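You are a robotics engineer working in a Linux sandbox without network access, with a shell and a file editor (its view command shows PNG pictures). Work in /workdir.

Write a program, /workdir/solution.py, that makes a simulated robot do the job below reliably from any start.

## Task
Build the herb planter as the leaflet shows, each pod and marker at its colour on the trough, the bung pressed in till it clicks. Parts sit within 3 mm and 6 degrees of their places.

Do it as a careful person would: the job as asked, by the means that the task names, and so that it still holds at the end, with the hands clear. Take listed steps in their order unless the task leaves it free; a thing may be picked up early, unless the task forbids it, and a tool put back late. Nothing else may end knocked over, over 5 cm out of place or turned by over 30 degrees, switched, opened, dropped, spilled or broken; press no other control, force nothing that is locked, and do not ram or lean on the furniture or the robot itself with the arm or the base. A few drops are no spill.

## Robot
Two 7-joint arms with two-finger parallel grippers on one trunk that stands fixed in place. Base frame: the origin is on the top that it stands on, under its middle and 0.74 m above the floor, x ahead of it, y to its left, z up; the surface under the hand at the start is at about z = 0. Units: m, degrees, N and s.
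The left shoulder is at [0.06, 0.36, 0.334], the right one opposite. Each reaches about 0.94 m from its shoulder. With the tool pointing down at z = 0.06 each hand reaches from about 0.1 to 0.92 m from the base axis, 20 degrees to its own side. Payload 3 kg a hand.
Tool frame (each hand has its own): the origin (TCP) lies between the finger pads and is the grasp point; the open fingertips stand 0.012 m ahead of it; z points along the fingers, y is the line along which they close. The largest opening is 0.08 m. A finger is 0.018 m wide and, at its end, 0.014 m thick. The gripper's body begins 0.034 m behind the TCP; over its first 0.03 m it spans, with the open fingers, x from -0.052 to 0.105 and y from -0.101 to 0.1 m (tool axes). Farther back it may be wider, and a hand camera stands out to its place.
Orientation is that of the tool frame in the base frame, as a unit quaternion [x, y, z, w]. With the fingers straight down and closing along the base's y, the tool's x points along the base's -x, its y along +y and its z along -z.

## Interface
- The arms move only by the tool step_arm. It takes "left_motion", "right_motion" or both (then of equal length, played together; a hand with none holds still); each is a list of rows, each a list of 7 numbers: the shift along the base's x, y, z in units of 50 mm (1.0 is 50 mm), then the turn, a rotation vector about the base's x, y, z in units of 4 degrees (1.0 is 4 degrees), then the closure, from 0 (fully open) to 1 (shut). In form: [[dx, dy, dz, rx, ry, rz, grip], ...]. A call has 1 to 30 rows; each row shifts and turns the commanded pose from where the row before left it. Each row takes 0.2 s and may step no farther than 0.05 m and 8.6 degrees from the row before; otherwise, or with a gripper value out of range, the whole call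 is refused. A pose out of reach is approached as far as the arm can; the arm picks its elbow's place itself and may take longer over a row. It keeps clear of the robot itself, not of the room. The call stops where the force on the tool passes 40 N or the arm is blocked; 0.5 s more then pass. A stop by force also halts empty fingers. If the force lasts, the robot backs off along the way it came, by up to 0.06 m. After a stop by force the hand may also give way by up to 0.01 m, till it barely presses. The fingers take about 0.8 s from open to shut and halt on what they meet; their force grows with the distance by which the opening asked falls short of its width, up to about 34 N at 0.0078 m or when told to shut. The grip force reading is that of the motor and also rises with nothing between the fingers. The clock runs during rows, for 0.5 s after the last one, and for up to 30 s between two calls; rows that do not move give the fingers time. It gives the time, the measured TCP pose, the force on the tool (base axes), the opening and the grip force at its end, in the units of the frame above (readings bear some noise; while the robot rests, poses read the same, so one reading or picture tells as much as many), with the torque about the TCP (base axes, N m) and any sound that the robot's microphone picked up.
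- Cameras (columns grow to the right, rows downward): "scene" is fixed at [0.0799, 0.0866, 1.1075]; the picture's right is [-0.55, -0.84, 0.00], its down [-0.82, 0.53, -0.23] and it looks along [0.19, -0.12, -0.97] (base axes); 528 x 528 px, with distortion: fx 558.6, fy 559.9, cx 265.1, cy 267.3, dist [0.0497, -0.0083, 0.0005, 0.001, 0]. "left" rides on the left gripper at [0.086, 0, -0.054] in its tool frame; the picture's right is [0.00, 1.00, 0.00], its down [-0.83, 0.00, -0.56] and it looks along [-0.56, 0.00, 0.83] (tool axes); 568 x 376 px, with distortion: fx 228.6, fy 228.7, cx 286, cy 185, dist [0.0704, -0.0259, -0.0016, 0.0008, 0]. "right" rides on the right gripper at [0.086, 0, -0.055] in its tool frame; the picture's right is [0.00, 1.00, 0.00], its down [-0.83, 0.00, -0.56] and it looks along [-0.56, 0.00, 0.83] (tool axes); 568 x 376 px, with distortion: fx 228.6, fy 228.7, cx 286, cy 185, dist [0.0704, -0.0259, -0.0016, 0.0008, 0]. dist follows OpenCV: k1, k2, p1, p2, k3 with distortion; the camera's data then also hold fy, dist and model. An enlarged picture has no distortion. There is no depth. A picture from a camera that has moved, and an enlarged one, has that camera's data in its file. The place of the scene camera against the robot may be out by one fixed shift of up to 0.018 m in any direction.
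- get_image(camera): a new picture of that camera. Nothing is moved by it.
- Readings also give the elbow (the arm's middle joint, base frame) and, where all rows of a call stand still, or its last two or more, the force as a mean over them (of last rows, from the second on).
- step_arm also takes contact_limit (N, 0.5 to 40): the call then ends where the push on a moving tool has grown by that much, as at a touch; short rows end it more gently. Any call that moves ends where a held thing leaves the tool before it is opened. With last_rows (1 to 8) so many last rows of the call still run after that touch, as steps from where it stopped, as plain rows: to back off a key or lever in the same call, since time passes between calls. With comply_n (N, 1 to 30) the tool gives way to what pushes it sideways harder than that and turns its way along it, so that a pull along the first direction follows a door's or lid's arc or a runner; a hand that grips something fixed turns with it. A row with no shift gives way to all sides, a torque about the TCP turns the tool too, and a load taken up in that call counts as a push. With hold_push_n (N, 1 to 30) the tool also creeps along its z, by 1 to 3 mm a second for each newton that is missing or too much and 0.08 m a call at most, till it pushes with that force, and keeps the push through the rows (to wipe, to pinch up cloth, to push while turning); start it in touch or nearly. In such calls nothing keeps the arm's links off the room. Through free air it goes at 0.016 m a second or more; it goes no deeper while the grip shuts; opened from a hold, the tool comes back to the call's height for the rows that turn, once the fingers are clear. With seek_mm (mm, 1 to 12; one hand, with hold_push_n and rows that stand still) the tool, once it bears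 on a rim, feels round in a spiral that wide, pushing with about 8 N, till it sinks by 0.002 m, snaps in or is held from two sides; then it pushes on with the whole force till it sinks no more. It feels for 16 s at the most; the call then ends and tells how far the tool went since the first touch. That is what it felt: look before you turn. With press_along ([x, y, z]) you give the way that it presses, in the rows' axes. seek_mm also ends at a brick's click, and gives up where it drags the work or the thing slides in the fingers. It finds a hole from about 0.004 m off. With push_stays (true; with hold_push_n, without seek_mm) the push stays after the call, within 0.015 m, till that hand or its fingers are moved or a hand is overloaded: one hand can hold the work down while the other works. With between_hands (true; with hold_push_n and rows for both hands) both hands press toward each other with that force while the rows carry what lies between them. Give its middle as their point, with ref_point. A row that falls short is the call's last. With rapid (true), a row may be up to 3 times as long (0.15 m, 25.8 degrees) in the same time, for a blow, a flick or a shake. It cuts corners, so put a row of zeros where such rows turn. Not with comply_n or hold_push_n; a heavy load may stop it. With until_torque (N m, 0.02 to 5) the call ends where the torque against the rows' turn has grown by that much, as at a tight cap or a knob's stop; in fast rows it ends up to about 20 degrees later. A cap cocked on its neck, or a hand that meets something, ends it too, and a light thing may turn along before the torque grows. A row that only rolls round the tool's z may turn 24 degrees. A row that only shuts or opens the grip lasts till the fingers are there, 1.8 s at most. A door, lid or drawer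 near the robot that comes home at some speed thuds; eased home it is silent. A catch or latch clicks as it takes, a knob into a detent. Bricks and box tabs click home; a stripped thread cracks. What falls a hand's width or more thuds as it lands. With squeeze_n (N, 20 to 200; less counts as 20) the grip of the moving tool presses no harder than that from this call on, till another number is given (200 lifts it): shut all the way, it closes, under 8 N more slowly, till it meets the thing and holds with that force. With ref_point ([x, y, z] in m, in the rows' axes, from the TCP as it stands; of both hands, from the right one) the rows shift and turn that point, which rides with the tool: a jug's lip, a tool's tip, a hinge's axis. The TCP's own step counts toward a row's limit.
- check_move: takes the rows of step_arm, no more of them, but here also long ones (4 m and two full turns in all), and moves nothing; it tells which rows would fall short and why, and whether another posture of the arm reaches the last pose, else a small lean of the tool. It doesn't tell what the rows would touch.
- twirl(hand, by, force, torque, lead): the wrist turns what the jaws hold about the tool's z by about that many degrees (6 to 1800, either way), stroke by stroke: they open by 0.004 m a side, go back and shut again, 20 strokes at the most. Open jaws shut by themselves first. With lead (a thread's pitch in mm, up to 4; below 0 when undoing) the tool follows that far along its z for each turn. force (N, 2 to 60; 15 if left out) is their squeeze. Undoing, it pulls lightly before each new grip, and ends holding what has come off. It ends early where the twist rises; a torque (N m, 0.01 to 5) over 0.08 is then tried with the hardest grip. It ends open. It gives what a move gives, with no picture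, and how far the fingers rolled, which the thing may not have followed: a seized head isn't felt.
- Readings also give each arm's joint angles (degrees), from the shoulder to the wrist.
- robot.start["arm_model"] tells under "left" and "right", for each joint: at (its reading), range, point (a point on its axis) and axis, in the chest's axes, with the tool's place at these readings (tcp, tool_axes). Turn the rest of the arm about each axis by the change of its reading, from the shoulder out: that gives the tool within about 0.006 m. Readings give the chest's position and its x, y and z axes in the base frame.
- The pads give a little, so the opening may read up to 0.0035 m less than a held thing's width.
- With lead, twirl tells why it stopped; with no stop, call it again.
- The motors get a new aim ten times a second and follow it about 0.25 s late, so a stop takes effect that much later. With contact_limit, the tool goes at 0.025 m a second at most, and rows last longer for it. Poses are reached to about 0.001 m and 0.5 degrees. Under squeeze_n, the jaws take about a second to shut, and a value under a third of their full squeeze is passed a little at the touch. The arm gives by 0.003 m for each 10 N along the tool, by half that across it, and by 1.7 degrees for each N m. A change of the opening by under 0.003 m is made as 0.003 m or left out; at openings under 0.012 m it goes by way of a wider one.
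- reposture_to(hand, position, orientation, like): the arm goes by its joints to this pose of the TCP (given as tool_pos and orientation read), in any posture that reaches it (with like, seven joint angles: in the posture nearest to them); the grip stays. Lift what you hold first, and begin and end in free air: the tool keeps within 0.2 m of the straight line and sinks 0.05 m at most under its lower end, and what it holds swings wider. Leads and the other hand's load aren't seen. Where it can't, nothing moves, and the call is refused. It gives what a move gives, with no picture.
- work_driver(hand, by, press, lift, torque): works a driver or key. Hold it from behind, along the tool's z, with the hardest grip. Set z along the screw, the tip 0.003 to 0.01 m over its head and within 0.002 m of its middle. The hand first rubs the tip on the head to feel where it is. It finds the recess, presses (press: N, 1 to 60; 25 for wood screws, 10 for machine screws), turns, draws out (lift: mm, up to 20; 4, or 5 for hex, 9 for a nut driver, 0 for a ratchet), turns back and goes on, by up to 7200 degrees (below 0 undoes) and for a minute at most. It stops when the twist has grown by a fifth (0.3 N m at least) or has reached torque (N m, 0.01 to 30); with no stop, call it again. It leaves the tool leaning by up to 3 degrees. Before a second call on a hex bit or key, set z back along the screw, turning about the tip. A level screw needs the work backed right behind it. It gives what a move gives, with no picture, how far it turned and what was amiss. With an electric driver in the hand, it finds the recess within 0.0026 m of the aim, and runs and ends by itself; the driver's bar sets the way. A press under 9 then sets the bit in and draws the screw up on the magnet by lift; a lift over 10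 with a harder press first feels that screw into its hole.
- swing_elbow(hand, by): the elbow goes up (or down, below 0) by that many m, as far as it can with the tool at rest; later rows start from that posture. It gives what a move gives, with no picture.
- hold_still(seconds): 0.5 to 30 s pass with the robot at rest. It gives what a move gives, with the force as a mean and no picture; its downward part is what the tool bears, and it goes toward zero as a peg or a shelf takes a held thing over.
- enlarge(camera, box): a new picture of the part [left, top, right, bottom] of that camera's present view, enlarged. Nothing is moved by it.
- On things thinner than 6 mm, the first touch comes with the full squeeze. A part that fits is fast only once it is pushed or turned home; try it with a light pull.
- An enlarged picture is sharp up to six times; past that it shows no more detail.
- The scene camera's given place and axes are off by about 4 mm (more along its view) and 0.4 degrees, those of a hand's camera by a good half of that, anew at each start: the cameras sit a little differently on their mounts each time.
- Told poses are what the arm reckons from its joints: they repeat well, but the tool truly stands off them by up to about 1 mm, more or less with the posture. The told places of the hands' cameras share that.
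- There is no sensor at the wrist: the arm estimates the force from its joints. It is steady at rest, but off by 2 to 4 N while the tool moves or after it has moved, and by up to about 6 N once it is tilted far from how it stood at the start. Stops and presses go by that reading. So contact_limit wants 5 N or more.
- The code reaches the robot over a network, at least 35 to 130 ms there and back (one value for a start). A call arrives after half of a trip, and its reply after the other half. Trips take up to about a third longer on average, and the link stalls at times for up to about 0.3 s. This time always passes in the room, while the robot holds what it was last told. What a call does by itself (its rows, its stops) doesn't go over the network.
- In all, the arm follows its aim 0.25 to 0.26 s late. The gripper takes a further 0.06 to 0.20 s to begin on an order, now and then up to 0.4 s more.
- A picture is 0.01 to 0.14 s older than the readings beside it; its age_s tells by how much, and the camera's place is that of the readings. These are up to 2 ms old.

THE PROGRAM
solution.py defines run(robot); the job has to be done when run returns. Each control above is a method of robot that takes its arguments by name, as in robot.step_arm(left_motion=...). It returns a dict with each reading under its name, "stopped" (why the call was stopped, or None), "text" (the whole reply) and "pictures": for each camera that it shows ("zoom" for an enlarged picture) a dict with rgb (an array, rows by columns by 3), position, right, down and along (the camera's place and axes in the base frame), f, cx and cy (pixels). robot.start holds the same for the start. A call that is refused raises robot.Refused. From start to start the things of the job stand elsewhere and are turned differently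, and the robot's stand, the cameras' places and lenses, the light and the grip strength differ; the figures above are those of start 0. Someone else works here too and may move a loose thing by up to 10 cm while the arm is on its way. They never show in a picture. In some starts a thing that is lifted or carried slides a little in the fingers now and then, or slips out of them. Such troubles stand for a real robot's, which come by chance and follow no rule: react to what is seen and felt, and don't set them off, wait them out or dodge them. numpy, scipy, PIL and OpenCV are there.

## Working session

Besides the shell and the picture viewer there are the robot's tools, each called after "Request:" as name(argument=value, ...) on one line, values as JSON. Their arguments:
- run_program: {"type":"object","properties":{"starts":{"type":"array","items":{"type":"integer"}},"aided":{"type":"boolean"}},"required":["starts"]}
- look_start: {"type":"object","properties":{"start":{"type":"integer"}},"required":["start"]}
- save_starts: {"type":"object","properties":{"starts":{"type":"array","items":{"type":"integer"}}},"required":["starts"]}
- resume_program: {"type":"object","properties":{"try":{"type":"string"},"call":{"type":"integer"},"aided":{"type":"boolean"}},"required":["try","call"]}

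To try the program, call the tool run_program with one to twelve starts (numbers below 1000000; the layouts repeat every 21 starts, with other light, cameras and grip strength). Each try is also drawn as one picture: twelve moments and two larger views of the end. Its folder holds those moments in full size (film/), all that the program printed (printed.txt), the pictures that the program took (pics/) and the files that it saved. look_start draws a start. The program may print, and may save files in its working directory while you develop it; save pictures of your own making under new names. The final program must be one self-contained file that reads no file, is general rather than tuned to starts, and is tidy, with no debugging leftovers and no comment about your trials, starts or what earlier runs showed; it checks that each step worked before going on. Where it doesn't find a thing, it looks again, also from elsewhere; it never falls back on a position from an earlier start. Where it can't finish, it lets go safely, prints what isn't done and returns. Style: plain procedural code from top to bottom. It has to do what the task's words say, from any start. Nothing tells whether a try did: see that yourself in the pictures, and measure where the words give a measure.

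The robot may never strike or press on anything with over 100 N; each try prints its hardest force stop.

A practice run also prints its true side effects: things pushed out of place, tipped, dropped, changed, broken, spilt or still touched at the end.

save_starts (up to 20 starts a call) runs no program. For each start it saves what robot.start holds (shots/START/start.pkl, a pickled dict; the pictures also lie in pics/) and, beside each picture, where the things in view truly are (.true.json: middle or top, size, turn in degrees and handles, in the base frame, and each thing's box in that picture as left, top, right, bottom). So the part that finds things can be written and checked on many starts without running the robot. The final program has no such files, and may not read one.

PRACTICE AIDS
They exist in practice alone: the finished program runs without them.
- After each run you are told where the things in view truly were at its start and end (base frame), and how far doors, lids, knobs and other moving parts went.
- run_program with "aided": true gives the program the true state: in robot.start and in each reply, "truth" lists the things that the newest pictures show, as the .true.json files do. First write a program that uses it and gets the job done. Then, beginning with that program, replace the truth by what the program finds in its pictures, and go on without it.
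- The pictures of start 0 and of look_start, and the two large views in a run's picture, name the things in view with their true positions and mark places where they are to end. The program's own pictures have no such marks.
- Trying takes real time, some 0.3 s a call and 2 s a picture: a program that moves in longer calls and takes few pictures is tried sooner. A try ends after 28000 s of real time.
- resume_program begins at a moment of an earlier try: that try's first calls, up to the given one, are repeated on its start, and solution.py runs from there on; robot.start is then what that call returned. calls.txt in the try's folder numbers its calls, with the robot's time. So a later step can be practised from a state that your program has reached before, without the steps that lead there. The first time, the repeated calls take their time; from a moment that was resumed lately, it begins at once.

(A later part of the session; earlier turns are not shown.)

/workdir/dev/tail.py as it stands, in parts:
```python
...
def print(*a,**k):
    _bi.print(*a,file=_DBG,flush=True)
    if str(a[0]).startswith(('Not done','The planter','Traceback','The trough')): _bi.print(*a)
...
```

View /workdir/dev/v.png

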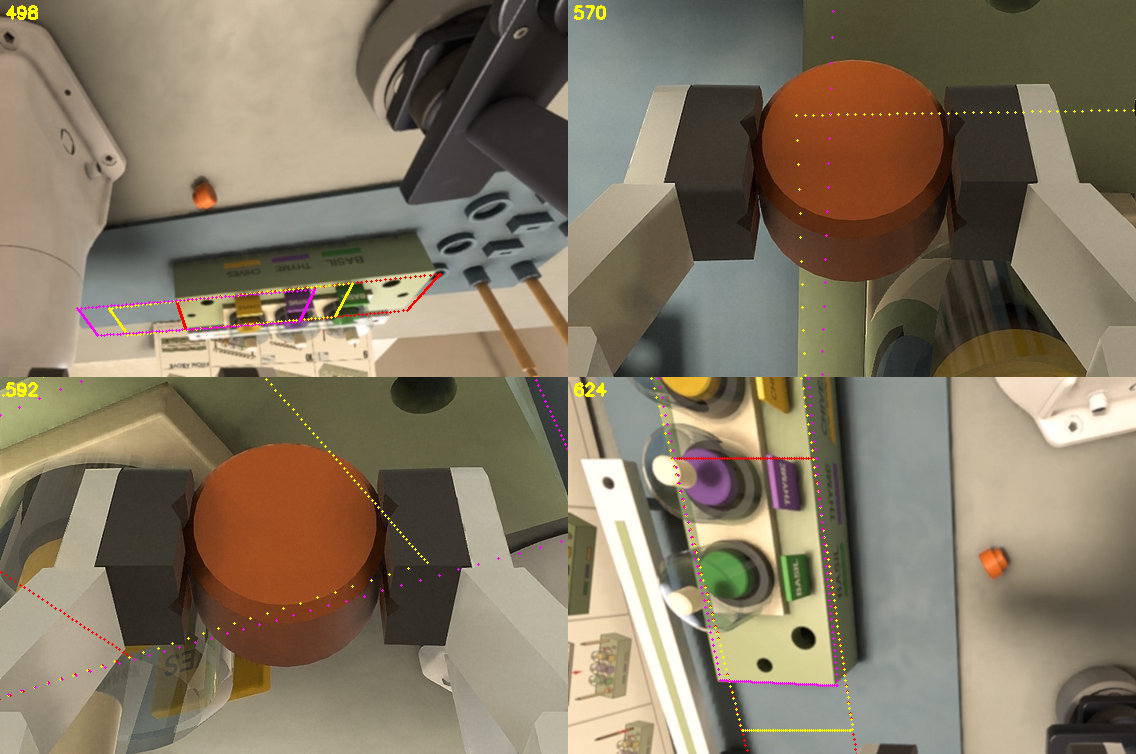

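```bash
cd /workdir && grep -l "trough was not" runs/*/printed.txt; cat > dev/stub.py <<'EOF'
def run(robot):
    s = robot.start
    print('STATE', s['t'], s['stopped'], s['left_tool_pos'], s['left_orientation'], s['left_joint angles'], s['right_tool_pos'], s['right_joint angles'])
EOF
cp dev/stub.py solution.py; cat src/70_plan.py | head -220
```

```text
runs/043_start130/printed.txt
# ---------------------------------------------------------------- choosing how to hold a part

# For each kind: the point between the pads, the width there, how far ahead of the TCP it lies, and a cost.
GRIPS = {
    'plate': [((x, 0, 8), 23.2, 6, 0) for x in (-33, 33)],
    'basket': [((0, 0, 51), 52, 9.5, 0), ((0, 0, 35), 41, 4, 4), ((0, 0, 12), 36.5, 4, 12)],
    'pod': [((0, 0, 57), 34.6, 8.5, 0), ((0, 0, 48), 34.6, 4, 3), ((0, 0, 14), 30, 4, 12)],
    'dome': [((0, 0, 48), 16, 7, 0), ((0, 0, 22), 59, 4, 5)],
    'marker': [((0, 0, 36), 34, 3, 0), ((0, 0, 25), 34, 3, 8)],
    'bung': [((0, 0, 15), 27.5, 6, 0), ((0, 0, 4), 21.2, 8, 10)],
    'tube': [((0, 0, z), 19.6, 3, cost) for z, cost in ((74, 0), (42, 12), (12, 14))],
    'float': [((0, 0, 93), 12.5, 5, 0), ((0, 0, 50), 5, 5, 14), ((0, 0, 11), 13, 5, 12)],
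    'post': [((0, 0, z), 14, 4, cost) for z, cost in ((145, 0), (100, 1), (55, 12), (15, 14))],
    'bar': [((x, 0, 6.5), 32, 6, 0) for x in (-120, 120)],
}
SPARE_OPENING = 10.0
STEEPEST = 61.0
EASY, HARD = 12, 36
HEIGHTS = np.array([0, 6, 14, 25, 40, 55, 70, 85, 100, 120, 145, 175, 210.0])


def turns_of(kind):
    """The turns about its axis after which a part is the same as before."""
    return frame(axes=rot(2, np.arange(0, 360, 15) if is_round(kind) else [0]))


def own_gap(kind, tools, opening):
    """The room between the hand, at some poses in a part's frame, and that part. Fingers go into the plate's holes."""
    balls = PALM_BALLS if kind == 'plate' else np.vstack([PALM_BALLS, finger_balls(opening)])
    return ball_gap(solids_of(kind), tools, balls, 3)


@lru_cache(None)
def holds_of(kind):
    """The ways to hold a part: the tool's pose in the part's frame, the width and a cost."""
    holds = []
    tilts = {'plate': [0], 'bar': [0, -10, 10, -20, 20]}.get(kind, np.arange(-180, 180, 7.5))
    for point, width, depth, cost in GRIPS[family(kind)]:
        for spin in [0] if is_round(kind) else [0, 180] if kind == 'bar' else [90, 270]:
            for tilt in tilts:
                for side, ahead in [(side, ahead) for side in (0, -5, 5) for ahead in {depth, (depth + 11) / 2, 11}]:
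                    axes = rot(2, spin) @ rot(1, tilt) @ DOWN
                    tool = frame(point - axes @ [side, 0, ahead], axes)
                    blind = kind == 'bar' and point[0] * axes[0, 0] < 0
                    if not blind and own_gap(kind, tool, width + 7) > 2:
                        holds.append({'tool': tool, 'width': width, 'leeway': max(0, 6 - ahead),
                                      'cost': cost + abs(side) / 2.5 + (ahead - depth) / 2})
    return holds


def tight_holds(part):
    """For a round part that stands too near to something for the usual holds: the roomiest of many random ones."""
    kind, solids, chance = part['kind'], solids_around(part), np.random.default_rng(3)
    point, width, depth, _ = GRIPS[family(kind)][0]
    low, high = np.array([-360, -14, -180, -6, depth]), np.array([360, 14, 180, 6, 12])
    trials = chance.uniform(low, high, (40000, 5))
    for scatter in (1, 0.6, 0.4, 0.2):
        spin, roll, tilt, side, ahead = trials.T[..., None]
        axes = (rot(2, spin) @ rot(0, roll) @ rot(1, tilt) @ DOWN)[:, 0]
        holds = frame(point - side * axes[:, :, 0] - ahead * axes[:, :, 2], axes)
        usable = lean_cost(part['pose'] @ holds) < np.inf
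        trials, holds, tools = trials[usable], holds[usable], part['pose'] @ holds[usable]
        room = np.min([ball_gap(solids, tools, PALM_BALLS, 10) - 2.4, ball_gap(BODY, tools, HULL_BALLS) - 26,
                       3 * ball_gap(solids, tools, finger_balls(width + SPARE_OPENING), 4) - 2,
                       3 * own_gap(kind, holds, width + 8) - 2], 0)
        costs = np.abs(trials[:, 1]) / 5 + np.maximum(0, 6 - room)
        best = np.argsort(costs)[:300]
        changes = scatter * chance.normal(0, [6, 3, 5, 2, 1], (15, len(best), 5))
        trials = np.clip(trials[best] + changes, low, high).reshape(-1, 5)
    return [{'tool': holds[k], 'width': width, 'leeway': 0, 'cost': costs[k]} for k in best if room[k] > 0]


def lean_cost(tools):
    """Low for a hand that points down and closes level; infinite where it leans too far."""
    lean, slope = angle(tools[..., :3, 2], -UP), np.abs(90 - angle(tools[..., :3, 1], UP))
    return np.where((lean < STEEPEST) & (slope < 27), lean / 10 + (lean / 35) ** 2 + slope / 4, np.inf)


def approaches(part, poses, hold, opening, costs, watch):
    """The free ways of the hand down to a part in one of these poses, with the points to watch in view. Each is a
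    cost, the part's pose, and the tool's poses at the part and above it."""
    kind, solids = part['kind'], solids_around(part)
    balls = np.vstack([PALM_BALLS, finger_balls(opening)])
    wanted = np.where(balls[:, 2] < -33, 12, np.where(balls[:, 2] > 5, 1.5, 4.5))
    loaded = np.vstack([balls, load_balls(kind, inverse(hold['tool']))])
    costs = costs + lean_cost(poses @ hold['tool'])
    poses, costs = poses[costs < np.inf], costs[costs < np.inf]
    if not len(poses):
        return []
    tools, found = poses @ hold['tool'], []
    free = (ball_gap(solids, tools, balls, 3) > 0.4) & (ball_gap(BODY, tools, finger_balls(opening)) > 20)
    for pose, cost in zip(poses[free], costs[free]):
        tool = pose @ hold['tool']
        path = np.array([shifted(tool, height * unit(UP - tool[2, 1] * tool[:3, 1])) for height in HEIGHTS])
        gaps = distance(solids, carry(path, loaded[:, :3]), 45) - loaded[:, 3]
        above = (gaps.min(1) > 17) & ((carry(path, loaded[:, :3])[..., 2] - loaded[:, 3]).min(1) > 94)
        above &= own_gap(kind, inverse(pose) @ path, opening) >= 3
        above &= HEIGHTS >= 40
        top = above.argmax()
        gaps = gaps[:top + 1, :len(balls)].min(0)
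        if not above.any() or (gaps < wanted / 5).any() or own_gap(kind, inverse(pose) @ path, opening).min() < 0.2:
            continue
        eyes = (path[[3, top]] @ MOUNT['left'])[:, :3, 3]
        unseen = np.mean([hidden(solids, eye, carry(pose, watch)) for eye in eyes])
        cramped = np.maximum(0, 1 - gaps / wanted).max()
        found.append((cost + 10 * cramped ** 2 + 16 * unseen ** 2, pose, tool, path[top]))
    return found


def stance(hand, part, ways, near):
    """Of some ways down to a part, the one that an arm takes best from a posture; None if it can take none."""
    ways = [(cost + np.sum(miss_cost(hand, np.array([tool, top]))), pose, tool, top) for cost, pose, tool, top in ways]
    options = [(way, postures(hand, way[3], np.arange(-197.0, 108, 6))) for way in ways]
    options = [(way, joints) for way, found in options for joints in found[joint_room(found) > 6]]
    if not options:
        return None
    joints = np.array([joints for _, joints in options])
    costs = [way[0] for way, _ in options] + posture_cost(hand, joints) + np.abs(joints - near).max(1) / 70
    order = np.argsort(costs)[:150]
    solids, best = solids_around(part), None
    for k in order[arm_gap(hand, joints[order], solids, REST) > 13][:16]:
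        if best and costs[k] >= best['cost']:
            break
        _, pose, tool, top = options[k][0]
        track = follow(hand, joints[k], [shifted(top, (tool - top)[:3, 3] * share) for share in (1 / 3, 2 / 3, 1)])
        if track is not None and arm_gap(hand, track, solids, REST).min() > 10:
            cost = costs[k] + max(0, posture_cost(hand, track[-1]) - posture_cost(hand, joints[k]))
            cost += max(0, 35 - self_gap(hand, track, REST).min()) / 5
            if best is None or cost < best['cost']:
                best = {'cost': cost, 'pose': pose, 'tool': tool, 'top': top, 'joints': joints[k]}
    return best


def ways_to_take(part, hold):
    poses, watch = part['pose'] @ turns_of(part['kind']), surface_of(part['kind'])[::37]
    return approaches(part, poses, hold, hold['width'] + SPARE_OPENING, np.zeros(len(poses)), watch)


def ways_to_put(part, hold, goal):
    """Where the fingers would be in the way at its seat, a part may be let go short of it."""
    opening, ways = hold['width'] + SPARE_OPENING, []
    shorts = [short for short in (0, 2.5, 6, 12) if short < depth_of(part['kind']) / 3] if goal['step'] else [0]
    for short in shorts:
        poses = shifted(goal['poses'], short * UP)
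        found = approaches(part, poses, hold, opening, goal['costs'] + 1.5 * short, goal['watch'])
        ways += found
        if len(found) > len(goal['poses']) // 3:
            break
    return ways


def cheapest(plans):
    return min(filter(None, plans), key=lambda plan: plan['cost'], default=None)


def plan_move(part, goal, holds=None):
    """The best hand, hold and stance for taking a part so that it can be put at its goal; None if there is none."""
    starts = part['pose'] @ turns_of(part['kind'])
    holds = holds_of(part['kind']) if holds is None else holds
    bounds = [hold['cost'] + lean_cost(starts @ hold['tool']).min()
              + np.min(goal['costs'] + lean_cost(goal['poses'] @ hold['tool']), initial=np.inf) for hold in holds]
    plans = []
    for k in np.argsort(bounds):
        if bounds[k] == np.inf or len(plans) > 5 or (plans and bounds[k] + 7 > min(plan['cost'] for plan in plans)):
            break
        takes = ways_to_take(part, holds[k])
        puts = takes and ways_to_put(part, holds[k], goal)
        for hand in HANDS if puts else []:
            taking = stance(hand, part, takes, joints_of(hand))
            putting = taking and stance(hand, part, puts, taking['joints'])
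            if putting:
                cost = holds[k]['cost'] + taking['cost'] + putting['cost']
                plans.append(dict(taking, part=part, hand=hand, hold=holds[k], goal=goal, cost=cost))
    return cheapest(plans)


def seat_goal(part, step):
    """A part's seat on the trough as a goal. Flat parts keep the way they face, where they can, unless the seat is
    only a spare one."""
    kind, around = part['kind'], np.radians(np.arange(0, 360, 30))
    watch = np.stack([14 * np.cos(around), 14 * np.sin(around), np.full(12, depth_of(kind) + 2)], 1)
    any_way = is_round(kind) or step['spare']
    poses = seat_pose(step) @ frame(axes=rot(2, np.arange(0, 360, 15 if any_way else 180)))
    costs = 6.0 * (poses[:, :3, 0] @ part['pose'][:3, 0] < -0.5) * (not any_way) + EASY * step['spare']
    return {'step': step, 'poses': poses, 'costs': costs, 'watch': watch}


def free_spots(part, count):
    """Places on the mat or the table, well away from other things, where a part can be set down."""
    spots = [(u, v, MAT_TOP) for u in range(-360, 341, 20) for v in range(-100, 121, 20)]
    spots = carry(now['mat'], spots + [(u, v, 0) for u in range(-200, 321, 20) for v in (-185, -205)])
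    room = distance(BODY + now['fixtures'][1:] + things_around(part), spots + 15 * UP, 110)
    merit = room - np.linalg.norm(spots - part['pose'][:3, 3], axis=1) / 12 - np.maximum(0, 260 - spots[:, 0]) / 5
    merit[room < span_of(part['kind']) / 2 + 15] = -np.inf
    chosen = []
    while len(chosen) < count and merit.max() > -np.inf:
        chosen.append(spots[merit.argmax()])
        merit[np.linalg.norm(spots - chosen[-1], axis=1) < 70] = -np.inf
    return chosen


@lru_cache(None)
def handy_holds(kind, tilt):
    """A few holds by which a part that rests alone at a tilt can be taken and turned toward upright."""
    slant = tilt - min(tilt / 2, 45)
    holds = sorted(holds_of(kind), key=lambda hold: abs(angle(hold['tool'][:3, 2], -UP) - slant) / 3 + hold['cost'])
    alone = {'kind': kind, 'pose': resting(kind, tilt, 0, [500, 1000, 0])}
    return list(islice((hold for hold in holds if ways_to_take(alone, hold)), 4))


def handiness(part, tilt, yaw, spot):
    """The cost of taking a part again after it has been left on a spot."""
    before, part['pose'] = part['pose'], resting(part['kind'], tilt, yaw, spot)
    ways = [way for hold in handy_holds(part['kind'], tilt) for way in ways_to_take(part, hold)]
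    stances = [stance(hand, part, ways, FOLDED) for hand in HANDS]
    part['pose'] = before
    return min([chosen['cost'] for chosen in stances if chosen] + [60]) + tilt / 8


def spot_goal(part, tilt):
```

Request:
resume_program(try="043_start130", call=480)

```text
start 130: the program ran to its end; ended at 1104 s after 0 calls; force stops 0; side effects: none; picture: runs/046_start130/film.png
truly, at the start (base frame, m): herb planter trough middle [0.308, -0.08, 0.041], turned -90.0 degrees; pot plate middle [0.194, -0.08, 0.018], turned -90.0 degrees; pot basket middle [0.22, -0.325, 0.038], turned -173.0 degrees; seedling dome middle [0.161, -0.44, 0.037], turned 2.0 degrees; basil pod middle [0.29, 0.145, 0.042], turned -90.0 degrees; basil marker middle [0.255, 0.21, 0.034], turned -90.0 degrees; pot basket middle [0.307, -0.315, 0.038], turned -90.0 degrees; seedling dome middle [0.269, -0.481, 0.034], turned -12.0 degrees; thyme pod middle [0.441, 0.188, 0.042], turned 0.0 degrees; thyme marker middle [0.31, 0.21, 0.034], turned -90.0 degrees; pot basket middle [0.383, -0.302, 0.038], turned -65.0 degrees; seedling dome middle [0.446, -0.415, 0.037], turned 79.0 degrees; chives pod middle [0.197, 0.086, 0.042], turned 35.0 degrees; chives marker middle [0.2, 0.21, 0.034], turned -90.0 degrees; gauge tube middle [0.215, 0.275, 0.052], turned -90.0 degrees; level float middle [0.28, 0.275, 0.06], turned -90.0 degrees
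truly, at the end (base frame, m): herb planter trough middle [0.307, -0.08, 0.041], turned -90.0 degrees; pot plate middle [0.314, -0.081, 0.077], turned -90.0 degrees; pot basket middle [0.313, -0.146, 0.066], turned -123.0 degrees; seedling dome middle [0.395, -0.165, 0.067], turned 143.0 degrees; basil pod middle [0.315, -0.014, 0.073], turned -88.0 degrees; basil marker middle [0.268, -0.014, 0.079], turned -90.0 degrees; pot basket middle [0.313, -0.081, 0.066], turned -35.0 degrees; seedling dome middle [0.388, -0.06, 0.08], turned 164.0 degrees; thyme pod middle [0.313, -0.082, 0.074], turned -64.0 degrees; thyme marker middle [0.268, -0.08, 0.079], turned -90.0 degrees; pot basket middle [0.314, -0.014, 0.066], turned -12.0 degrees; seedling dome middle [0.395, 0.009, 0.068], turned 59.0 degrees; chives pod middle [0.315, -0.147, 0.073], turned -4.0 degrees; chives marker middle [0.268, -0.146, 0.079], turned -90.0 degrees; gauge tube middle [0.215, 0.275, 0.052], turned -90.0 degrees; level float middle [0.28, 0.275, 0.06], turned -90.0 degrees
STATE 1103.9 None [0.3969, -0.2219, 0.1433] [0.817, 0.53, 0.217, -0.064] [60.1, 41.0, 7.2, 86.1, -30.5, 68.4, -32.7] [-0.0909, -0.2103, 0.2916] [10.1, 61.2, 139.0, 160.5, -32.3, 100.2, -170.4]
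```

Request:
resume_program(try="043_start130", call=481)

```text
start 130: the program ran to its end; ended at 1105 s after 0 calls; force stops 0; side effects: none; picture: runs/047_start130/film.png
truly, at the start (base frame, m): herb planter trough middle [0.308, -0.08, 0.041], turned -90.0 degrees; pot plate middle [0.194, -0.08, 0.018], turned -90.0 degrees; pot basket middle [0.22, -0.325, 0.038], turned -173.0 degrees; seedling dome middle [0.161, -0.44, 0.037], turned 2.0 degrees; basil pod middle [0.29, 0.145, 0.042], turned -90.0 degrees; basil marker middle [0.255, 0.21, 0.034], turned -90.0 degrees; pot basket middle [0.307, -0.315, 0.038], turned -90.0 degrees; seedling dome middle [0.269, -0.481, 0.034], turned -12.0 degrees; thyme pod middle [0.441, 0.188, 0.042], turned 0.0 degrees; thyme marker middle [0.31, 0.21, 0.034], turned -90.0 degrees; pot basket middle [0.383, -0.302, 0.038], turned -65.0 degrees; seedling dome middle [0.446, -0.415, 0.037], turned 79.0 degrees; chives pod middle [0.197, 0.086, 0.042], turned 35.0 degrees; chives marker middle [0.2, 0.21, 0.034], turned -90.0 degrees; gauge tube middle [0.215, 0.275, 0.052], turned -90.0 degrees; level float middle [0.28, 0.275, 0.06], turned -90.0 degrees
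truly, at the end (base frame, m): herb planter trough middle [0.307, -0.08, 0.041], turned -90.0 degrees; pot plate middle [0.314, -0.081, 0.077], turned -90.0 degrees; pot basket middle [0.313, -0.146, 0.066], turned -123.0 degrees; seedling dome middle [0.395, -0.165, 0.067], turned 143.0 degrees; basil pod middle [0.315, -0.014, 0.073], turned -88.0 degrees; basil marker middle [0.268, -0.014, 0.079], turned -90.0 degrees; pot basket middle [0.313, -0.081, 0.066], turned -35.0 degrees; seedling dome middle [0.388, -0.06, 0.08], turned 164.0 degrees; thyme pod middle [0.313, -0.082, 0.074], turned -64.0 degrees; thyme marker middle [0.268, -0.08, 0.079], turned -90.0 degrees; pot basket middle [0.314, -0.014, 0.066], turned -12.0 degrees; seedling dome middle [0.395, 0.009, 0.068], turned 59.0 degrees; chives pod middle [0.315, -0.147, 0.073], turned -4.0 degrees; chives marker middle [0.268, -0.146, 0.079], turned -90.0 degrees; gauge tube middle [0.215, 0.275, 0.052], turned -90.0 degrees; level float middle [0.28, 0.275, 0.06], turned -90.0 degrees
STATE 1105.5 None [0.3969, -0.2218, 0.1433] [0.817, 0.53, 0.217, -0.064] [60.1, 41.0, 7.2, 86.1, -30.5, 68.4, -32.7] [-0.0491, -0.3864, 0.3109] [37.2, 54.8, 143.4, 163.1, -3.0, 111.8, -154.2]
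```

Request:
resume_program(try="043_start130", call=483)

```text
start 130: the program ran to its end; ended at 1108 s after 0 calls; force stops 0; side effects: none; picture: runs/048_start130/film.png
truly, at the start (base frame, m): herb planter trough middle [0.308, -0.08, 0.041], turned -90.0 degrees; pot plate middle [0.194, -0.08, 0.018], turned -90.0 degrees; pot basket middle [0.22, -0.325, 0.038], turned -173.0 degrees; seedling dome middle [0.161, -0.44, 0.037], turned 2.0 degrees; basil pod middle [0.29, 0.145, 0.042], turned -90.0 degrees; basil marker middle [0.255, 0.21, 0.034], turned -90.0 degrees; pot basket middle [0.307, -0.315, 0.038], turned -90.0 degrees; seedling dome middle [0.269, -0.481, 0.034], turned -12.0 degrees; thyme pod middle [0.441, 0.188, 0.042], turned 0.0 degrees; thyme marker middle [0.31, 0.21, 0.034], turned -90.0 degrees; pot basket middle [0.383, -0.302, 0.038], turned -65.0 degrees; seedling dome middle [0.446, -0.415, 0.037], turned 79.0 degrees; chives pod middle [0.197, 0.086, 0.042], turned 35.0 degrees; chives marker middle [0.2, 0.21, 0.034], turned -90.0 degrees; gauge tube middle [0.215, 0.275, 0.052], turned -90.0 degrees; level float middle [0.28, 0.275, 0.06], turned -90.0 degrees
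truly, at the end (base frame, m): herb planter trough middle [0.307, -0.08, 0.041], turned -90.0 degrees; pot plate middle [0.314, -0.081, 0.077], turned -90.0 degrees; pot basket middle [0.313, -0.146, 0.066], turned -123.0 degrees; seedling dome middle [0.395, -0.165, 0.067], turned 143.0 degrees; basil pod middle [0.315, -0.014, 0.073], turned -88.0 degrees; basil marker middle [0.268, -0.014, 0.079], turned -90.0 degrees; pot basket middle [0.313, -0.081, 0.066], turned -35.0 degrees; seedling dome middle [0.388, -0.06, 0.08], turned 164.0 degrees; thyme pod middle [0.313, -0.082, 0.074], turned -64.0 degrees; thyme marker middle [0.268, -0.08, 0.079], turned -90.0 degrees; pot basket middle [0.314, -0.014, 0.066], turned -12.0 degrees; seedling dome middle [0.395, 0.009, 0.068], turned 59.0 degrees; chives pod middle [0.315, -0.147, 0.073], turned -4.0 degrees; chives marker middle [0.268, -0.146, 0.079], turned -90.0 degrees; gauge tube middle [0.215, 0.275, 0.052], turned -90.0 degrees; level float middle [0.28, 0.275, 0.06], turned -90.0 degrees
STATE 1108.4 None [0.3969, -0.2219, 0.1434] [0.817, 0.53, 0.217, -0.064] [60.1, 41.0, 7.2, 86.1, -30.5, 68.4, -32.7] [-0.0091, -0.4328, 0.3293] [39.2, 48.7, 152.8, 164.2, 10.2, 116.6, -154.9]
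```

Request:
resume_program(try="043_start130", call=484)

```text
start 130: the program ran to its end; ended at 1109 s after 0 calls; force stops 0; side effects: none; picture: runs/049_start130/film.png
truly, at the start (base frame, m): herb planter trough middle [0.308, -0.08, 0.041], turned -90.0 degrees; pot plate middle [0.194, -0.08, 0.018], turned -90.0 degrees; pot basket middle [0.22, -0.325, 0.038], turned -173.0 degrees; seedling dome middle [0.161, -0.44, 0.037], turned 2.0 degrees; basil pod middle [0.29, 0.145, 0.042], turned -90.0 degrees; basil marker middle [0.255, 0.21, 0.034], turned -90.0 degrees; pot basket middle [0.307, -0.315, 0.038], turned -90.0 degrees; seedling dome middle [0.269, -0.481, 0.034], turned -12.0 degrees; thyme pod middle [0.441, 0.188, 0.042], turned 0.0 degrees; thyme marker middle [0.31, 0.21, 0.034], turned -90.0 degrees; pot basket middle [0.383, -0.302, 0.038], turned -65.0 degrees; seedling dome middle [0.446, -0.415, 0.037], turned 79.0 degrees; chives pod middle [0.197, 0.086, 0.042], turned 35.0 degrees; chives marker middle [0.2, 0.21, 0.034], turned -90.0 degrees; gauge tube middle [0.215, 0.275, 0.052], turned -90.0 degrees; level float middle [0.28, 0.275, 0.06], turned -90.0 degrees
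truly, at the end (base frame, m): herb planter trough middle [0.307, -0.08, 0.041], turned -90.0 degrees; pot plate middle [0.314, -0.081, 0.077], turned -90.0 degrees; pot basket middle [0.313, -0.146, 0.066], turned -123.0 degrees; seedling dome middle [0.395, -0.165, 0.067], turned 143.0 degrees; basil pod middle [0.315, -0.014, 0.073], turned -88.0 degrees; basil marker middle [0.268, -0.014, 0.079], turned -90.0 degrees; pot basket middle [0.313, -0.081, 0.066], turned -35.0 degrees; seedling dome middle [0.388, -0.06, 0.08], turned 164.0 degrees; thyme pod middle [0.313, -0.082, 0.074], turned -64.0 degrees; thyme marker middle [0.268, -0.08, 0.079], turned -90.0 degrees; pot basket middle [0.314, -0.014, 0.066], turned -12.0 degrees; seedling dome middle [0.395, 0.009, 0.068], turned 59.0 degrees; chives pod middle [0.315, -0.147, 0.073], turned -4.0 degrees; chives marker middle [0.268, -0.146, 0.079], turned -90.0 degrees; gauge tube middle [0.215, 0.275, 0.052], turned -90.0 degrees; level float middle [0.28, 0.275, 0.06], turned -90.0 degrees
STATE 1109.5 None [0.397, -0.2225, 0.1741] [0.817, 0.53, 0.217, -0.064] [55.6, 39.2, 13.3, 85.3, -33.4, 72.4, -32.2] [-0.0093, -0.433, 0.3294] [39.3, 48.6, 152.8, 164.2, 10.2, 116.6, -154.9]
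```

Request:
resume_program(try="043_start130", call=449)

```text
start 130: the program ran to its end; ended at 1023 s after 0 calls; force stops 0; side effects: none; picture: runs/050_start130/film.png
truly, at the start (base frame, m): herb planter trough middle [0.308, -0.08, 0.041], turned -90.0 degrees; pot plate middle [0.194, -0.08, 0.018], turned -90.0 degrees; pot basket middle [0.22, -0.325, 0.038], turned -173.0 degrees; seedling dome middle [0.161, -0.44, 0.037], turned 2.0 degrees; basil pod middle [0.29, 0.145, 0.042], turned -90.0 degrees; basil marker middle [0.255, 0.21, 0.034], turned -90.0 degrees; pot basket middle [0.307, -0.315, 0.038], turned -90.0 degrees; seedling dome middle [0.269, -0.481, 0.034], turned -12.0 degrees; thyme pod middle [0.441, 0.188, 0.042], turned 0.0 degrees; thyme marker middle [0.31, 0.21, 0.034], turned -90.0 degrees; pot basket middle [0.383, -0.302, 0.038], turned -65.0 degrees; seedling dome middle [0.446, -0.415, 0.037], turned 79.0 degrees; chives pod middle [0.197, 0.086, 0.042], turned 35.0 degrees; chives marker middle [0.2, 0.21, 0.034], turned -90.0 degrees; gauge tube middle [0.215, 0.275, 0.052], turned -90.0 degrees; level float middle [0.28, 0.275, 0.06], turned -90.0 degrees
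truly, at the end (base frame, m): herb planter trough middle [0.307, -0.08, 0.041], turned -90.0 degrees; pot plate middle [0.313, -0.08, 0.077], turned -89.0 degrees; pot basket middle [0.313, -0.146, 0.066], turned -122.0 degrees; seedling dome middle [0.395, -0.164, 0.067], turned 143.0 degrees; basil pod middle [0.313, -0.014, 0.074], turned -87.0 degrees; basil marker middle [0.268, -0.014, 0.079], turned -90.0 degrees; pot basket middle [0.312, -0.08, 0.066], turned -34.0 degrees; seedling dome middle [0.388, -0.06, 0.08], turned 163.0 degrees; thyme pod middle [0.314, -0.08, 0.074], turned -65.0 degrees; thyme marker middle [0.268, -0.08, 0.079], turned -90.0 degrees; pot basket middle [0.311, -0.014, 0.066], turned -11.0 degrees; seedling dome middle [0.317, -0.014, 0.11], turned 127.0 degrees; chives pod middle [0.315, -0.146, 0.074], turned -3.0 degrees; chives marker middle [0.268, -0.146, 0.079], turned -90.0 degrees; gauge tube middle [0.215, 0.275, 0.052], turned -90.0 degrees; level float middle [0.28, 0.275, 0.06], turned -90.0 degrees
STATE 1023.2 None [0.3134, 0.6977, 0.4036] [-0.1, 0.939, -0.322, -0.067] [30.6, -25.3, -80.4, 109.8, -0.1, 105.1, -29.7] [-0.0905, -0.21, 0.2916] [10.0, 61.2, 139.1, 160.5, -32.2, 100.2, -170.5]
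```

Request:
resume_program(try="043_start130", call=450)

```text
start 130: the program ran to its end; ended at 1030 s after 0 calls; force stops 0; side effects: none; picture: runs/051_start130/film.png
truly, at the start (base frame, m): herb planter trough middle [0.308, -0.08, 0.041], turned -90.0 degrees; pot plate middle [0.194, -0.08, 0.018], turned -90.0 degrees; pot basket middle [0.22, -0.325, 0.038], turned -173.0 degrees; seedling dome middle [0.161, -0.44, 0.037], turned 2.0 degrees; basil pod middle [0.29, 0.145, 0.042], turned -90.0 degrees; basil marker middle [0.255, 0.21, 0.034], turned -90.0 degrees; pot basket middle [0.307, -0.315, 0.038], turned -90.0 degrees; seedling dome middle [0.269, -0.481, 0.034], turned -12.0 degrees; thyme pod middle [0.441, 0.188, 0.042], turned 0.0 degrees; thyme marker middle [0.31, 0.21, 0.034], turned -90.0 degrees; pot basket middle [0.383, -0.302, 0.038], turned -65.0 degrees; seedling dome middle [0.446, -0.415, 0.037], turned 79.0 degrees; chives pod middle [0.197, 0.086, 0.042], turned 35.0 degrees; chives marker middle [0.2, 0.21, 0.034], turned -90.0 degrees; gauge tube middle [0.215, 0.275, 0.052], turned -90.0 degrees; level float middle [0.28, 0.275, 0.06], turned -90.0 degrees
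truly, at the end (base frame, m): herb planter trough middle [0.307, -0.08, 0.041], turned -90.0 degrees; pot plate middle [0.313, -0.08, 0.077], turned -89.0 degrees; pot basket middle [0.313, -0.146, 0.066], turned -122.0 degrees; seedling dome middle [0.395, -0.164, 0.067], turned 143.0 degrees; basil pod middle [0.313, -0.014, 0.074], turned -87.0 degrees; basil marker middle [0.268, -0.014, 0.079], turned -90.0 degrees; pot basket middle [0.312, -0.08, 0.066], turned -34.0 degrees; seedling dome middle [0.388, -0.06, 0.08], turned 163.0 degrees; thyme pod middle [0.314, -0.08, 0.074], turned -65.0 degrees; thyme marker middle [0.268, -0.08, 0.079], turned -90.0 degrees; pot basket middle [0.311, -0.014, 0.066], turned -11.0 degrees; seedling dome middle [0.317, -0.014, 0.11], turned 127.0 degrees; chives pod middle [0.315, -0.146, 0.074], turned -3.0 degrees; chives marker middle [0.268, -0.146, 0.079], turned -90.0 degrees; gauge tube middle [0.215, 0.275, 0.052], turned -90.0 degrees; level float middle [0.28, 0.275, 0.06], turned -90.0 degrees
STATE 1029.6 None [0.5737, 0.2094, 0.3274] [0.301, 0.954, -0.002, -0.001] [53.0, -2.2, -36.4, 121.3, -1.2, 60.5, -17.7] [-0.0905, -0.2099, 0.2916] [10.0, 61.2, 139.1, 160.5, -32.3, 100.2, -170.6]
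```

Request:
resume_program(try="043_start130", call=451)

```text
start 130: the program ran to its end; ended at 1032 s after 0 calls; force stops 0; side effects: none; picture: runs/052_start130/film.png
truly, at the start (base frame, m): herb planter trough middle [0.308, -0.08, 0.041], turned -90.0 degrees; pot plate middle [0.194, -0.08, 0.018], turned -90.0 degrees; pot basket middle [0.22, -0.325, 0.038], turned -173.0 degrees; seedling dome middle [0.161, -0.44, 0.037], turned 2.0 degrees; basil pod middle [0.29, 0.145, 0.042], turned -90.0 degrees; basil marker middle [0.255, 0.21, 0.034], turned -90.0 degrees; pot basket middle [0.307, -0.315, 0.038], turned -90.0 degrees; seedling dome middle [0.269, -0.481, 0.034], turned -12.0 degrees; thyme pod middle [0.441, 0.188, 0.042], turned 0.0 degrees; thyme marker middle [0.31, 0.21, 0.034], turned -90.0 degrees; pot basket middle [0.383, -0.302, 0.038], turned -65.0 degrees; seedling dome middle [0.446, -0.415, 0.037], turned 79.0 degrees; chives pod middle [0.197, 0.086, 0.042], turned 35.0 degrees; chives marker middle [0.2, 0.21, 0.034], turned -90.0 degrees; gauge tube middle [0.215, 0.275, 0.052], turned -90.0 degrees; level float middle [0.28, 0.275, 0.06], turned -90.0 degrees
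truly, at the end (base frame, m): herb planter trough middle [0.307, -0.08, 0.041], turned -90.0 degrees; pot plate middle [0.313, -0.08, 0.077], turned -89.0 degrees; pot basket middle [0.313, -0.146, 0.066], turned -122.0 degrees; seedling dome middle [0.395, -0.164, 0.067], turned 143.0 degrees; basil pod middle [0.313, -0.014, 0.074], turned -87.0 degrees; basil marker middle [0.268, -0.014, 0.079], turned -90.0 degrees; pot basket middle [0.312, -0.08, 0.066], turned -34.0 degrees; seedling dome middle [0.388, -0.06, 0.08], turned 163.0 degrees; thyme pod middle [0.314, -0.08, 0.074], turned -65.0 degrees; thyme marker middle [0.268, -0.08, 0.079], turned -90.0 degrees; pot basket middle [0.311, -0.014, 0.066], turned -11.0 degrees; seedling dome middle [0.317, -0.014, 0.11], turned 127.0 degrees; chives pod middle [0.315, -0.146, 0.074], turned -3.0 degrees; chives marker middle [0.268, -0.146, 0.079], turned -90.0 degrees; gauge tube middle [0.215, 0.275, 0.052], turned -90.0 degrees; level float middle [0.28, 0.275, 0.06], turned -90.0 degrees
STATE 1031.5 None [0.1197, -0.1975, 0.1104] [0.703, 0.705, -0.065, 0.071] [77.3, 20.5, 5.9, 132.7, -4.2, 16.0, -3.2] [-0.0907, -0.21, 0.2916] [10.0, 61.2, 139.1, 160.5, -32.3, 100.2, -170.5]
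```

Request:
resume_program(try="043_start130", call=471)

```text
start 130: the program ran to its end; ended at 1089 s after 0 calls; force stops 0; side effects: none; picture: runs/053_start130/film.png
truly, at the start (base frame, m): herb planter trough middle [0.308, -0.08, 0.041], turned -90.0 degrees; pot plate middle [0.194, -0.08, 0.018], turned -90.0 degrees; pot basket middle [0.22, -0.325, 0.038], turned -173.0 degrees; seedling dome middle [0.161, -0.44, 0.037], turned 2.0 degrees; basil pod middle [0.29, 0.145, 0.042], turned -90.0 degrees; basil marker middle [0.255, 0.21, 0.034], turned -90.0 degrees; pot basket middle [0.307, -0.315, 0.038], turned -90.0 degrees; seedling dome middle [0.269, -0.481, 0.034], turned -12.0 degrees; thyme pod middle [0.441, 0.188, 0.042], turned 0.0 degrees; thyme marker middle [0.31, 0.21, 0.034], turned -90.0 degrees; pot basket middle [0.383, -0.302, 0.038], turned -65.0 degrees; seedling dome middle [0.446, -0.415, 0.037], turned 79.0 degrees; chives pod middle [0.197, 0.086, 0.042], turned 35.0 degrees; chives marker middle [0.2, 0.21, 0.034], turned -90.0 degrees; gauge tube middle [0.215, 0.275, 0.052], turned -90.0 degrees; level float middle [0.28, 0.275, 0.06], turned -90.0 degrees
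truly, at the end (base frame, m): herb planter trough middle [0.307, -0.08, 0.041], turned -90.0 degrees; pot plate middle [0.313, -0.08, 0.077], turned -89.0 degrees; pot basket middle [0.313, -0.146, 0.066], turned -122.0 degrees; seedling dome middle [0.395, -0.164, 0.067], turned 143.0 degrees; basil pod middle [0.313, -0.014, 0.074], turned -87.0 degrees; basil marker middle [0.268, -0.014, 0.079], turned -90.0 degrees; pot basket middle [0.312, -0.08, 0.066], turned -34.0 degrees; seedling dome middle [0.388, -0.06, 0.08], turned 163.0 degrees; thyme pod middle [0.314, -0.08, 0.074], turned -65.0 degrees; thyme marker middle [0.268, -0.08, 0.079], turned -90.0 degrees; pot basket middle [0.311, -0.014, 0.066], turned -11.0 degrees; seedling dome middle [0.317, -0.014, 0.11], turned 127.0 degrees; chives pod middle [0.315, -0.146, 0.074], turned -3.0 degrees; chives marker middle [0.268, -0.146, 0.079], turned -90.0 degrees; gauge tube middle [0.215, 0.275, 0.052], turned -90.0 degrees; level float middle [0.28, 0.275, 0.06], turned -90.0 degrees
STATE 1088.8 None [0.1125, -0.2407, 0.1166] [0.539, 0.824, -0.124, 0.12] [74.7, 24.7, 7.5, 128.1, -26.3, 8.3, 39.9] [-0.0906, -0.2101, 0.2917] [10.0, 61.3, 139.0, 160.5, -32.3, 100.2, -170.5]
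```

Request:
resume_program(try="043_start130", call=474)

```text
start 130: the program ran to its end; ended at 1093 s after 0 calls; force stops 0; side effects: none; picture: runs/054_start130/film.png
truly, at the start (base frame, m): herb planter trough middle [0.308, -0.08, 0.041], turned -90.0 degrees; pot plate middle [0.194, -0.08, 0.018], turned -90.0 degrees; pot basket middle [0.22, -0.325, 0.038], turned -173.0 degrees; seedling dome middle [0.161, -0.44, 0.037], turned 2.0 degrees; basil pod middle [0.29, 0.145, 0.042], turned -90.0 degrees; basil marker middle [0.255, 0.21, 0.034], turned -90.0 degrees; pot basket middle [0.307, -0.315, 0.038], turned -90.0 degrees; seedling dome middle [0.269, -0.481, 0.034], turned -12.0 degrees; thyme pod middle [0.441, 0.188, 0.042], turned 0.0 degrees; thyme marker middle [0.31, 0.21, 0.034], turned -90.0 degrees; pot basket middle [0.383, -0.302, 0.038], turned -65.0 degrees; seedling dome middle [0.446, -0.415, 0.037], turned 79.0 degrees; chives pod middle [0.197, 0.086, 0.042], turned 35.0 degrees; chives marker middle [0.2, 0.21, 0.034], turned -90.0 degrees; gauge tube middle [0.215, 0.275, 0.052], turned -90.0 degrees; level float middle [0.28, 0.275, 0.06], turned -90.0 degrees
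truly, at the end (base frame, m): herb planter trough middle [0.307, -0.08, 0.041], turned -90.0 degrees; pot plate middle [0.313, -0.08, 0.077], turned -89.0 degrees; pot basket middle [0.313, -0.146, 0.066], turned -122.0 degrees; seedling dome middle [0.395, -0.164, 0.067], turned 143.0 degrees; basil pod middle [0.313, -0.014, 0.074], turned -87.0 degrees; basil marker middle [0.268, -0.014, 0.079], turned -90.0 degrees; pot basket middle [0.312, -0.08, 0.066], turned -34.0 degrees; seedling dome middle [0.388, -0.06, 0.08], turned 163.0 degrees; thyme pod middle [0.314, -0.08, 0.074], turned -65.0 degrees; thyme marker middle [0.268, -0.08, 0.079], turned -90.0 degrees; pot basket middle [0.311, -0.014, 0.066], turned -11.0 degrees; seedling dome middle [0.317, -0.014, 0.11], turned 127.0 degrees; chives pod middle [0.315, -0.146, 0.074], turned -3.0 degrees; chives marker middle [0.268, -0.146, 0.079], turned -90.0 degrees; gauge tube middle [0.215, 0.275, 0.052], turned -90.0 degrees; level float middle [0.28, 0.275, 0.06], turned -90.0 degrees
STATE 1093.1 None [0.401, 0.1403, 0.4859] [-0.13, 0.94, -0.311, -0.046] [49.9, -41.5, -23.3, 139.6, 18.6, 61.7, 38.9] [-0.0907, -0.2099, 0.2915] [10.1, 61.2, 139.0, 160.5, -32.3, 100.2, -170.5]
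```

Request:
resume_program(try="043_start130", call=475)

```text
start 130: the program ran to its end; ended at 1096 s after 0 calls; force stops 0; side effects: hp dome2 is still touched; picture: runs/055_start130/film.png
truly, at the start (base frame, m): herb planter trough middle [0.308, -0.08, 0.041], turned -90.0 degrees; pot plate middle [0.194, -0.08, 0.018], turned -90.0 degrees; pot basket middle [0.22, -0.325, 0.038], turned -173.0 degrees; seedling dome middle [0.161, -0.44, 0.037], turned 2.0 degrees; basil pod middle [0.29, 0.145, 0.042], turned -90.0 degrees; basil marker middle [0.255, 0.21, 0.034], turned -90.0 degrees; pot basket middle [0.307, -0.315, 0.038], turned -90.0 degrees; seedling dome middle [0.269, -0.481, 0.034], turned -12.0 degrees; thyme pod middle [0.441, 0.188, 0.042], turned 0.0 degrees; thyme marker middle [0.31, 0.21, 0.034], turned -90.0 degrees; pot basket middle [0.383, -0.302, 0.038], turned -65.0 degrees; seedling dome middle [0.446, -0.415, 0.037], turned 79.0 degrees; chives pod middle [0.197, 0.086, 0.042], turned 35.0 degrees; chives marker middle [0.2, 0.21, 0.034], turned -90.0 degrees; gauge tube middle [0.215, 0.275, 0.052], turned -90.0 degrees; level float middle [0.28, 0.275, 0.06], turned -90.0 degrees
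truly, at the end (base frame, m): herb planter trough middle [0.307, -0.08, 0.041], turned -90.0 degrees; pot plate middle [0.312, -0.08, 0.077], turned -89.0 degrees; pot basket middle [0.313, -0.146, 0.066], turned -122.0 degrees; seedling dome middle [0.394, -0.164, 0.067], turned 143.0 degrees; basil pod middle [0.312, -0.015, 0.074], turned -87.0 degrees; basil marker middle [0.268, -0.014, 0.079], turned -90.0 degrees; pot basket middle [0.312, -0.08, 0.066], turned -34.0 degrees; seedling dome middle [0.388, -0.06, 0.08], turned 163.0 degrees; thyme pod middle [0.314, -0.08, 0.073], turned -65.0 degrees; thyme marker middle [0.268, -0.08, 0.079], turned -90.0 degrees; pot basket middle [0.31, -0.015, 0.066], turned -10.0 degrees; seedling dome middle [0.314, -0.015, 0.111], turned 127.0 degrees; chives pod middle [0.315, -0.146, 0.073], turned -3.0 degrees; chives marker middle [0.268, -0.146, 0.079], turned -90.0 degrees; gauge tube middle [0.215, 0.275, 0.052], turned -90.0 degrees; level float middle [0.28, 0.275, 0.06], turned -90.0 degrees
STATE 1095.4 None [0.3743, 0.0774, 0.1543] [0.405, 0.845, 0.347, -0.027] [53.3, 9.6, 1.0, 136.4, -37.3, 64.8, 28.8] [-0.0908, -0.2101, 0.2915] [10.1, 61.2, 139.0, 160.5, -32.3, 100.2, -170.5]
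```

Request:
resume_program(try="043_start130", call=476)

```text
start 130: the program ran to its end; ended at 1097 s after 0 calls; force stops 0; side effects: none; picture: runs/056_start130/film.png
truly, at the start (base frame, m): herb planter trough middle [0.308, -0.08, 0.041], turned -90.0 degrees; pot plate middle [0.194, -0.08, 0.018], turned -90.0 degrees; pot basket middle [0.22, -0.325, 0.038], turned -173.0 degrees; seedling dome middle [0.161, -0.44, 0.037], turned 2.0 degrees; basil pod middle [0.29, 0.145, 0.042], turned -90.0 degrees; basil marker middle [0.255, 0.21, 0.034], turned -90.0 degrees; pot basket middle [0.307, -0.315, 0.038], turned -90.0 degrees; seedling dome middle [0.269, -0.481, 0.034], turned -12.0 degrees; thyme pod middle [0.441, 0.188, 0.042], turned 0.0 degrees; thyme marker middle [0.31, 0.21, 0.034], turned -90.0 degrees; pot basket middle [0.383, -0.302, 0.038], turned -65.0 degrees; seedling dome middle [0.446, -0.415, 0.037], turned 79.0 degrees; chives pod middle [0.197, 0.086, 0.042], turned 35.0 degrees; chives marker middle [0.2, 0.21, 0.034], turned -90.0 degrees; gauge tube middle [0.215, 0.275, 0.052], turned -90.0 degrees; level float middle [0.28, 0.275, 0.06], turned -90.0 degrees
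truly, at the end (base frame, m): herb planter trough middle [0.307, -0.08, 0.041], turned -90.0 degrees; pot plate middle [0.315, -0.081, 0.074], turned -90.0 degrees; pot basket middle [0.315, -0.146, 0.063], turned -124.0 degrees; seedling dome middle [0.394, -0.165, 0.067], turned 143.0 degrees; basil pod middle [0.317, -0.015, 0.071], turned -90.0 degrees; basil marker middle [0.268, -0.014, 0.079], turned -90.0 degrees; pot basket middle [0.315, -0.081, 0.063], turned -34.0 degrees; seedling dome middle [0.388, -0.06, 0.08], turned 164.0 degrees; thyme pod middle [0.315, -0.082, 0.071], turned -64.0 degrees; thyme marker middle [0.268, -0.08, 0.079], turned -90.0 degrees; pot basket middle [0.316, -0.015, 0.063], turned -11.0 degrees; seedling dome middle [0.341, -0.05, 0.117], turned 145.0 degrees; chives pod middle [0.315, -0.146, 0.071], turned -4.0 degrees; chives marker middle [0.268, -0.146, 0.079], turned -90.0 degrees; gauge tube middle [0.215, 0.275, 0.052], turned -90.0 degrees; level float middle [0.28, 0.275, 0.06], turned -90.0 degrees
STATE 1097.3 None [0.402, -0.169, 0.1474] [0.746, 0.616, 0.246, -0.063] [60.6, 34.8, 3.7, 96.1, -30.4, 67.3, -20.3] [-0.0908, -0.2102, 0.2915] [10.1, 61.2, 139.0, 160.5, -32.3, 100.2, -170.4]
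```

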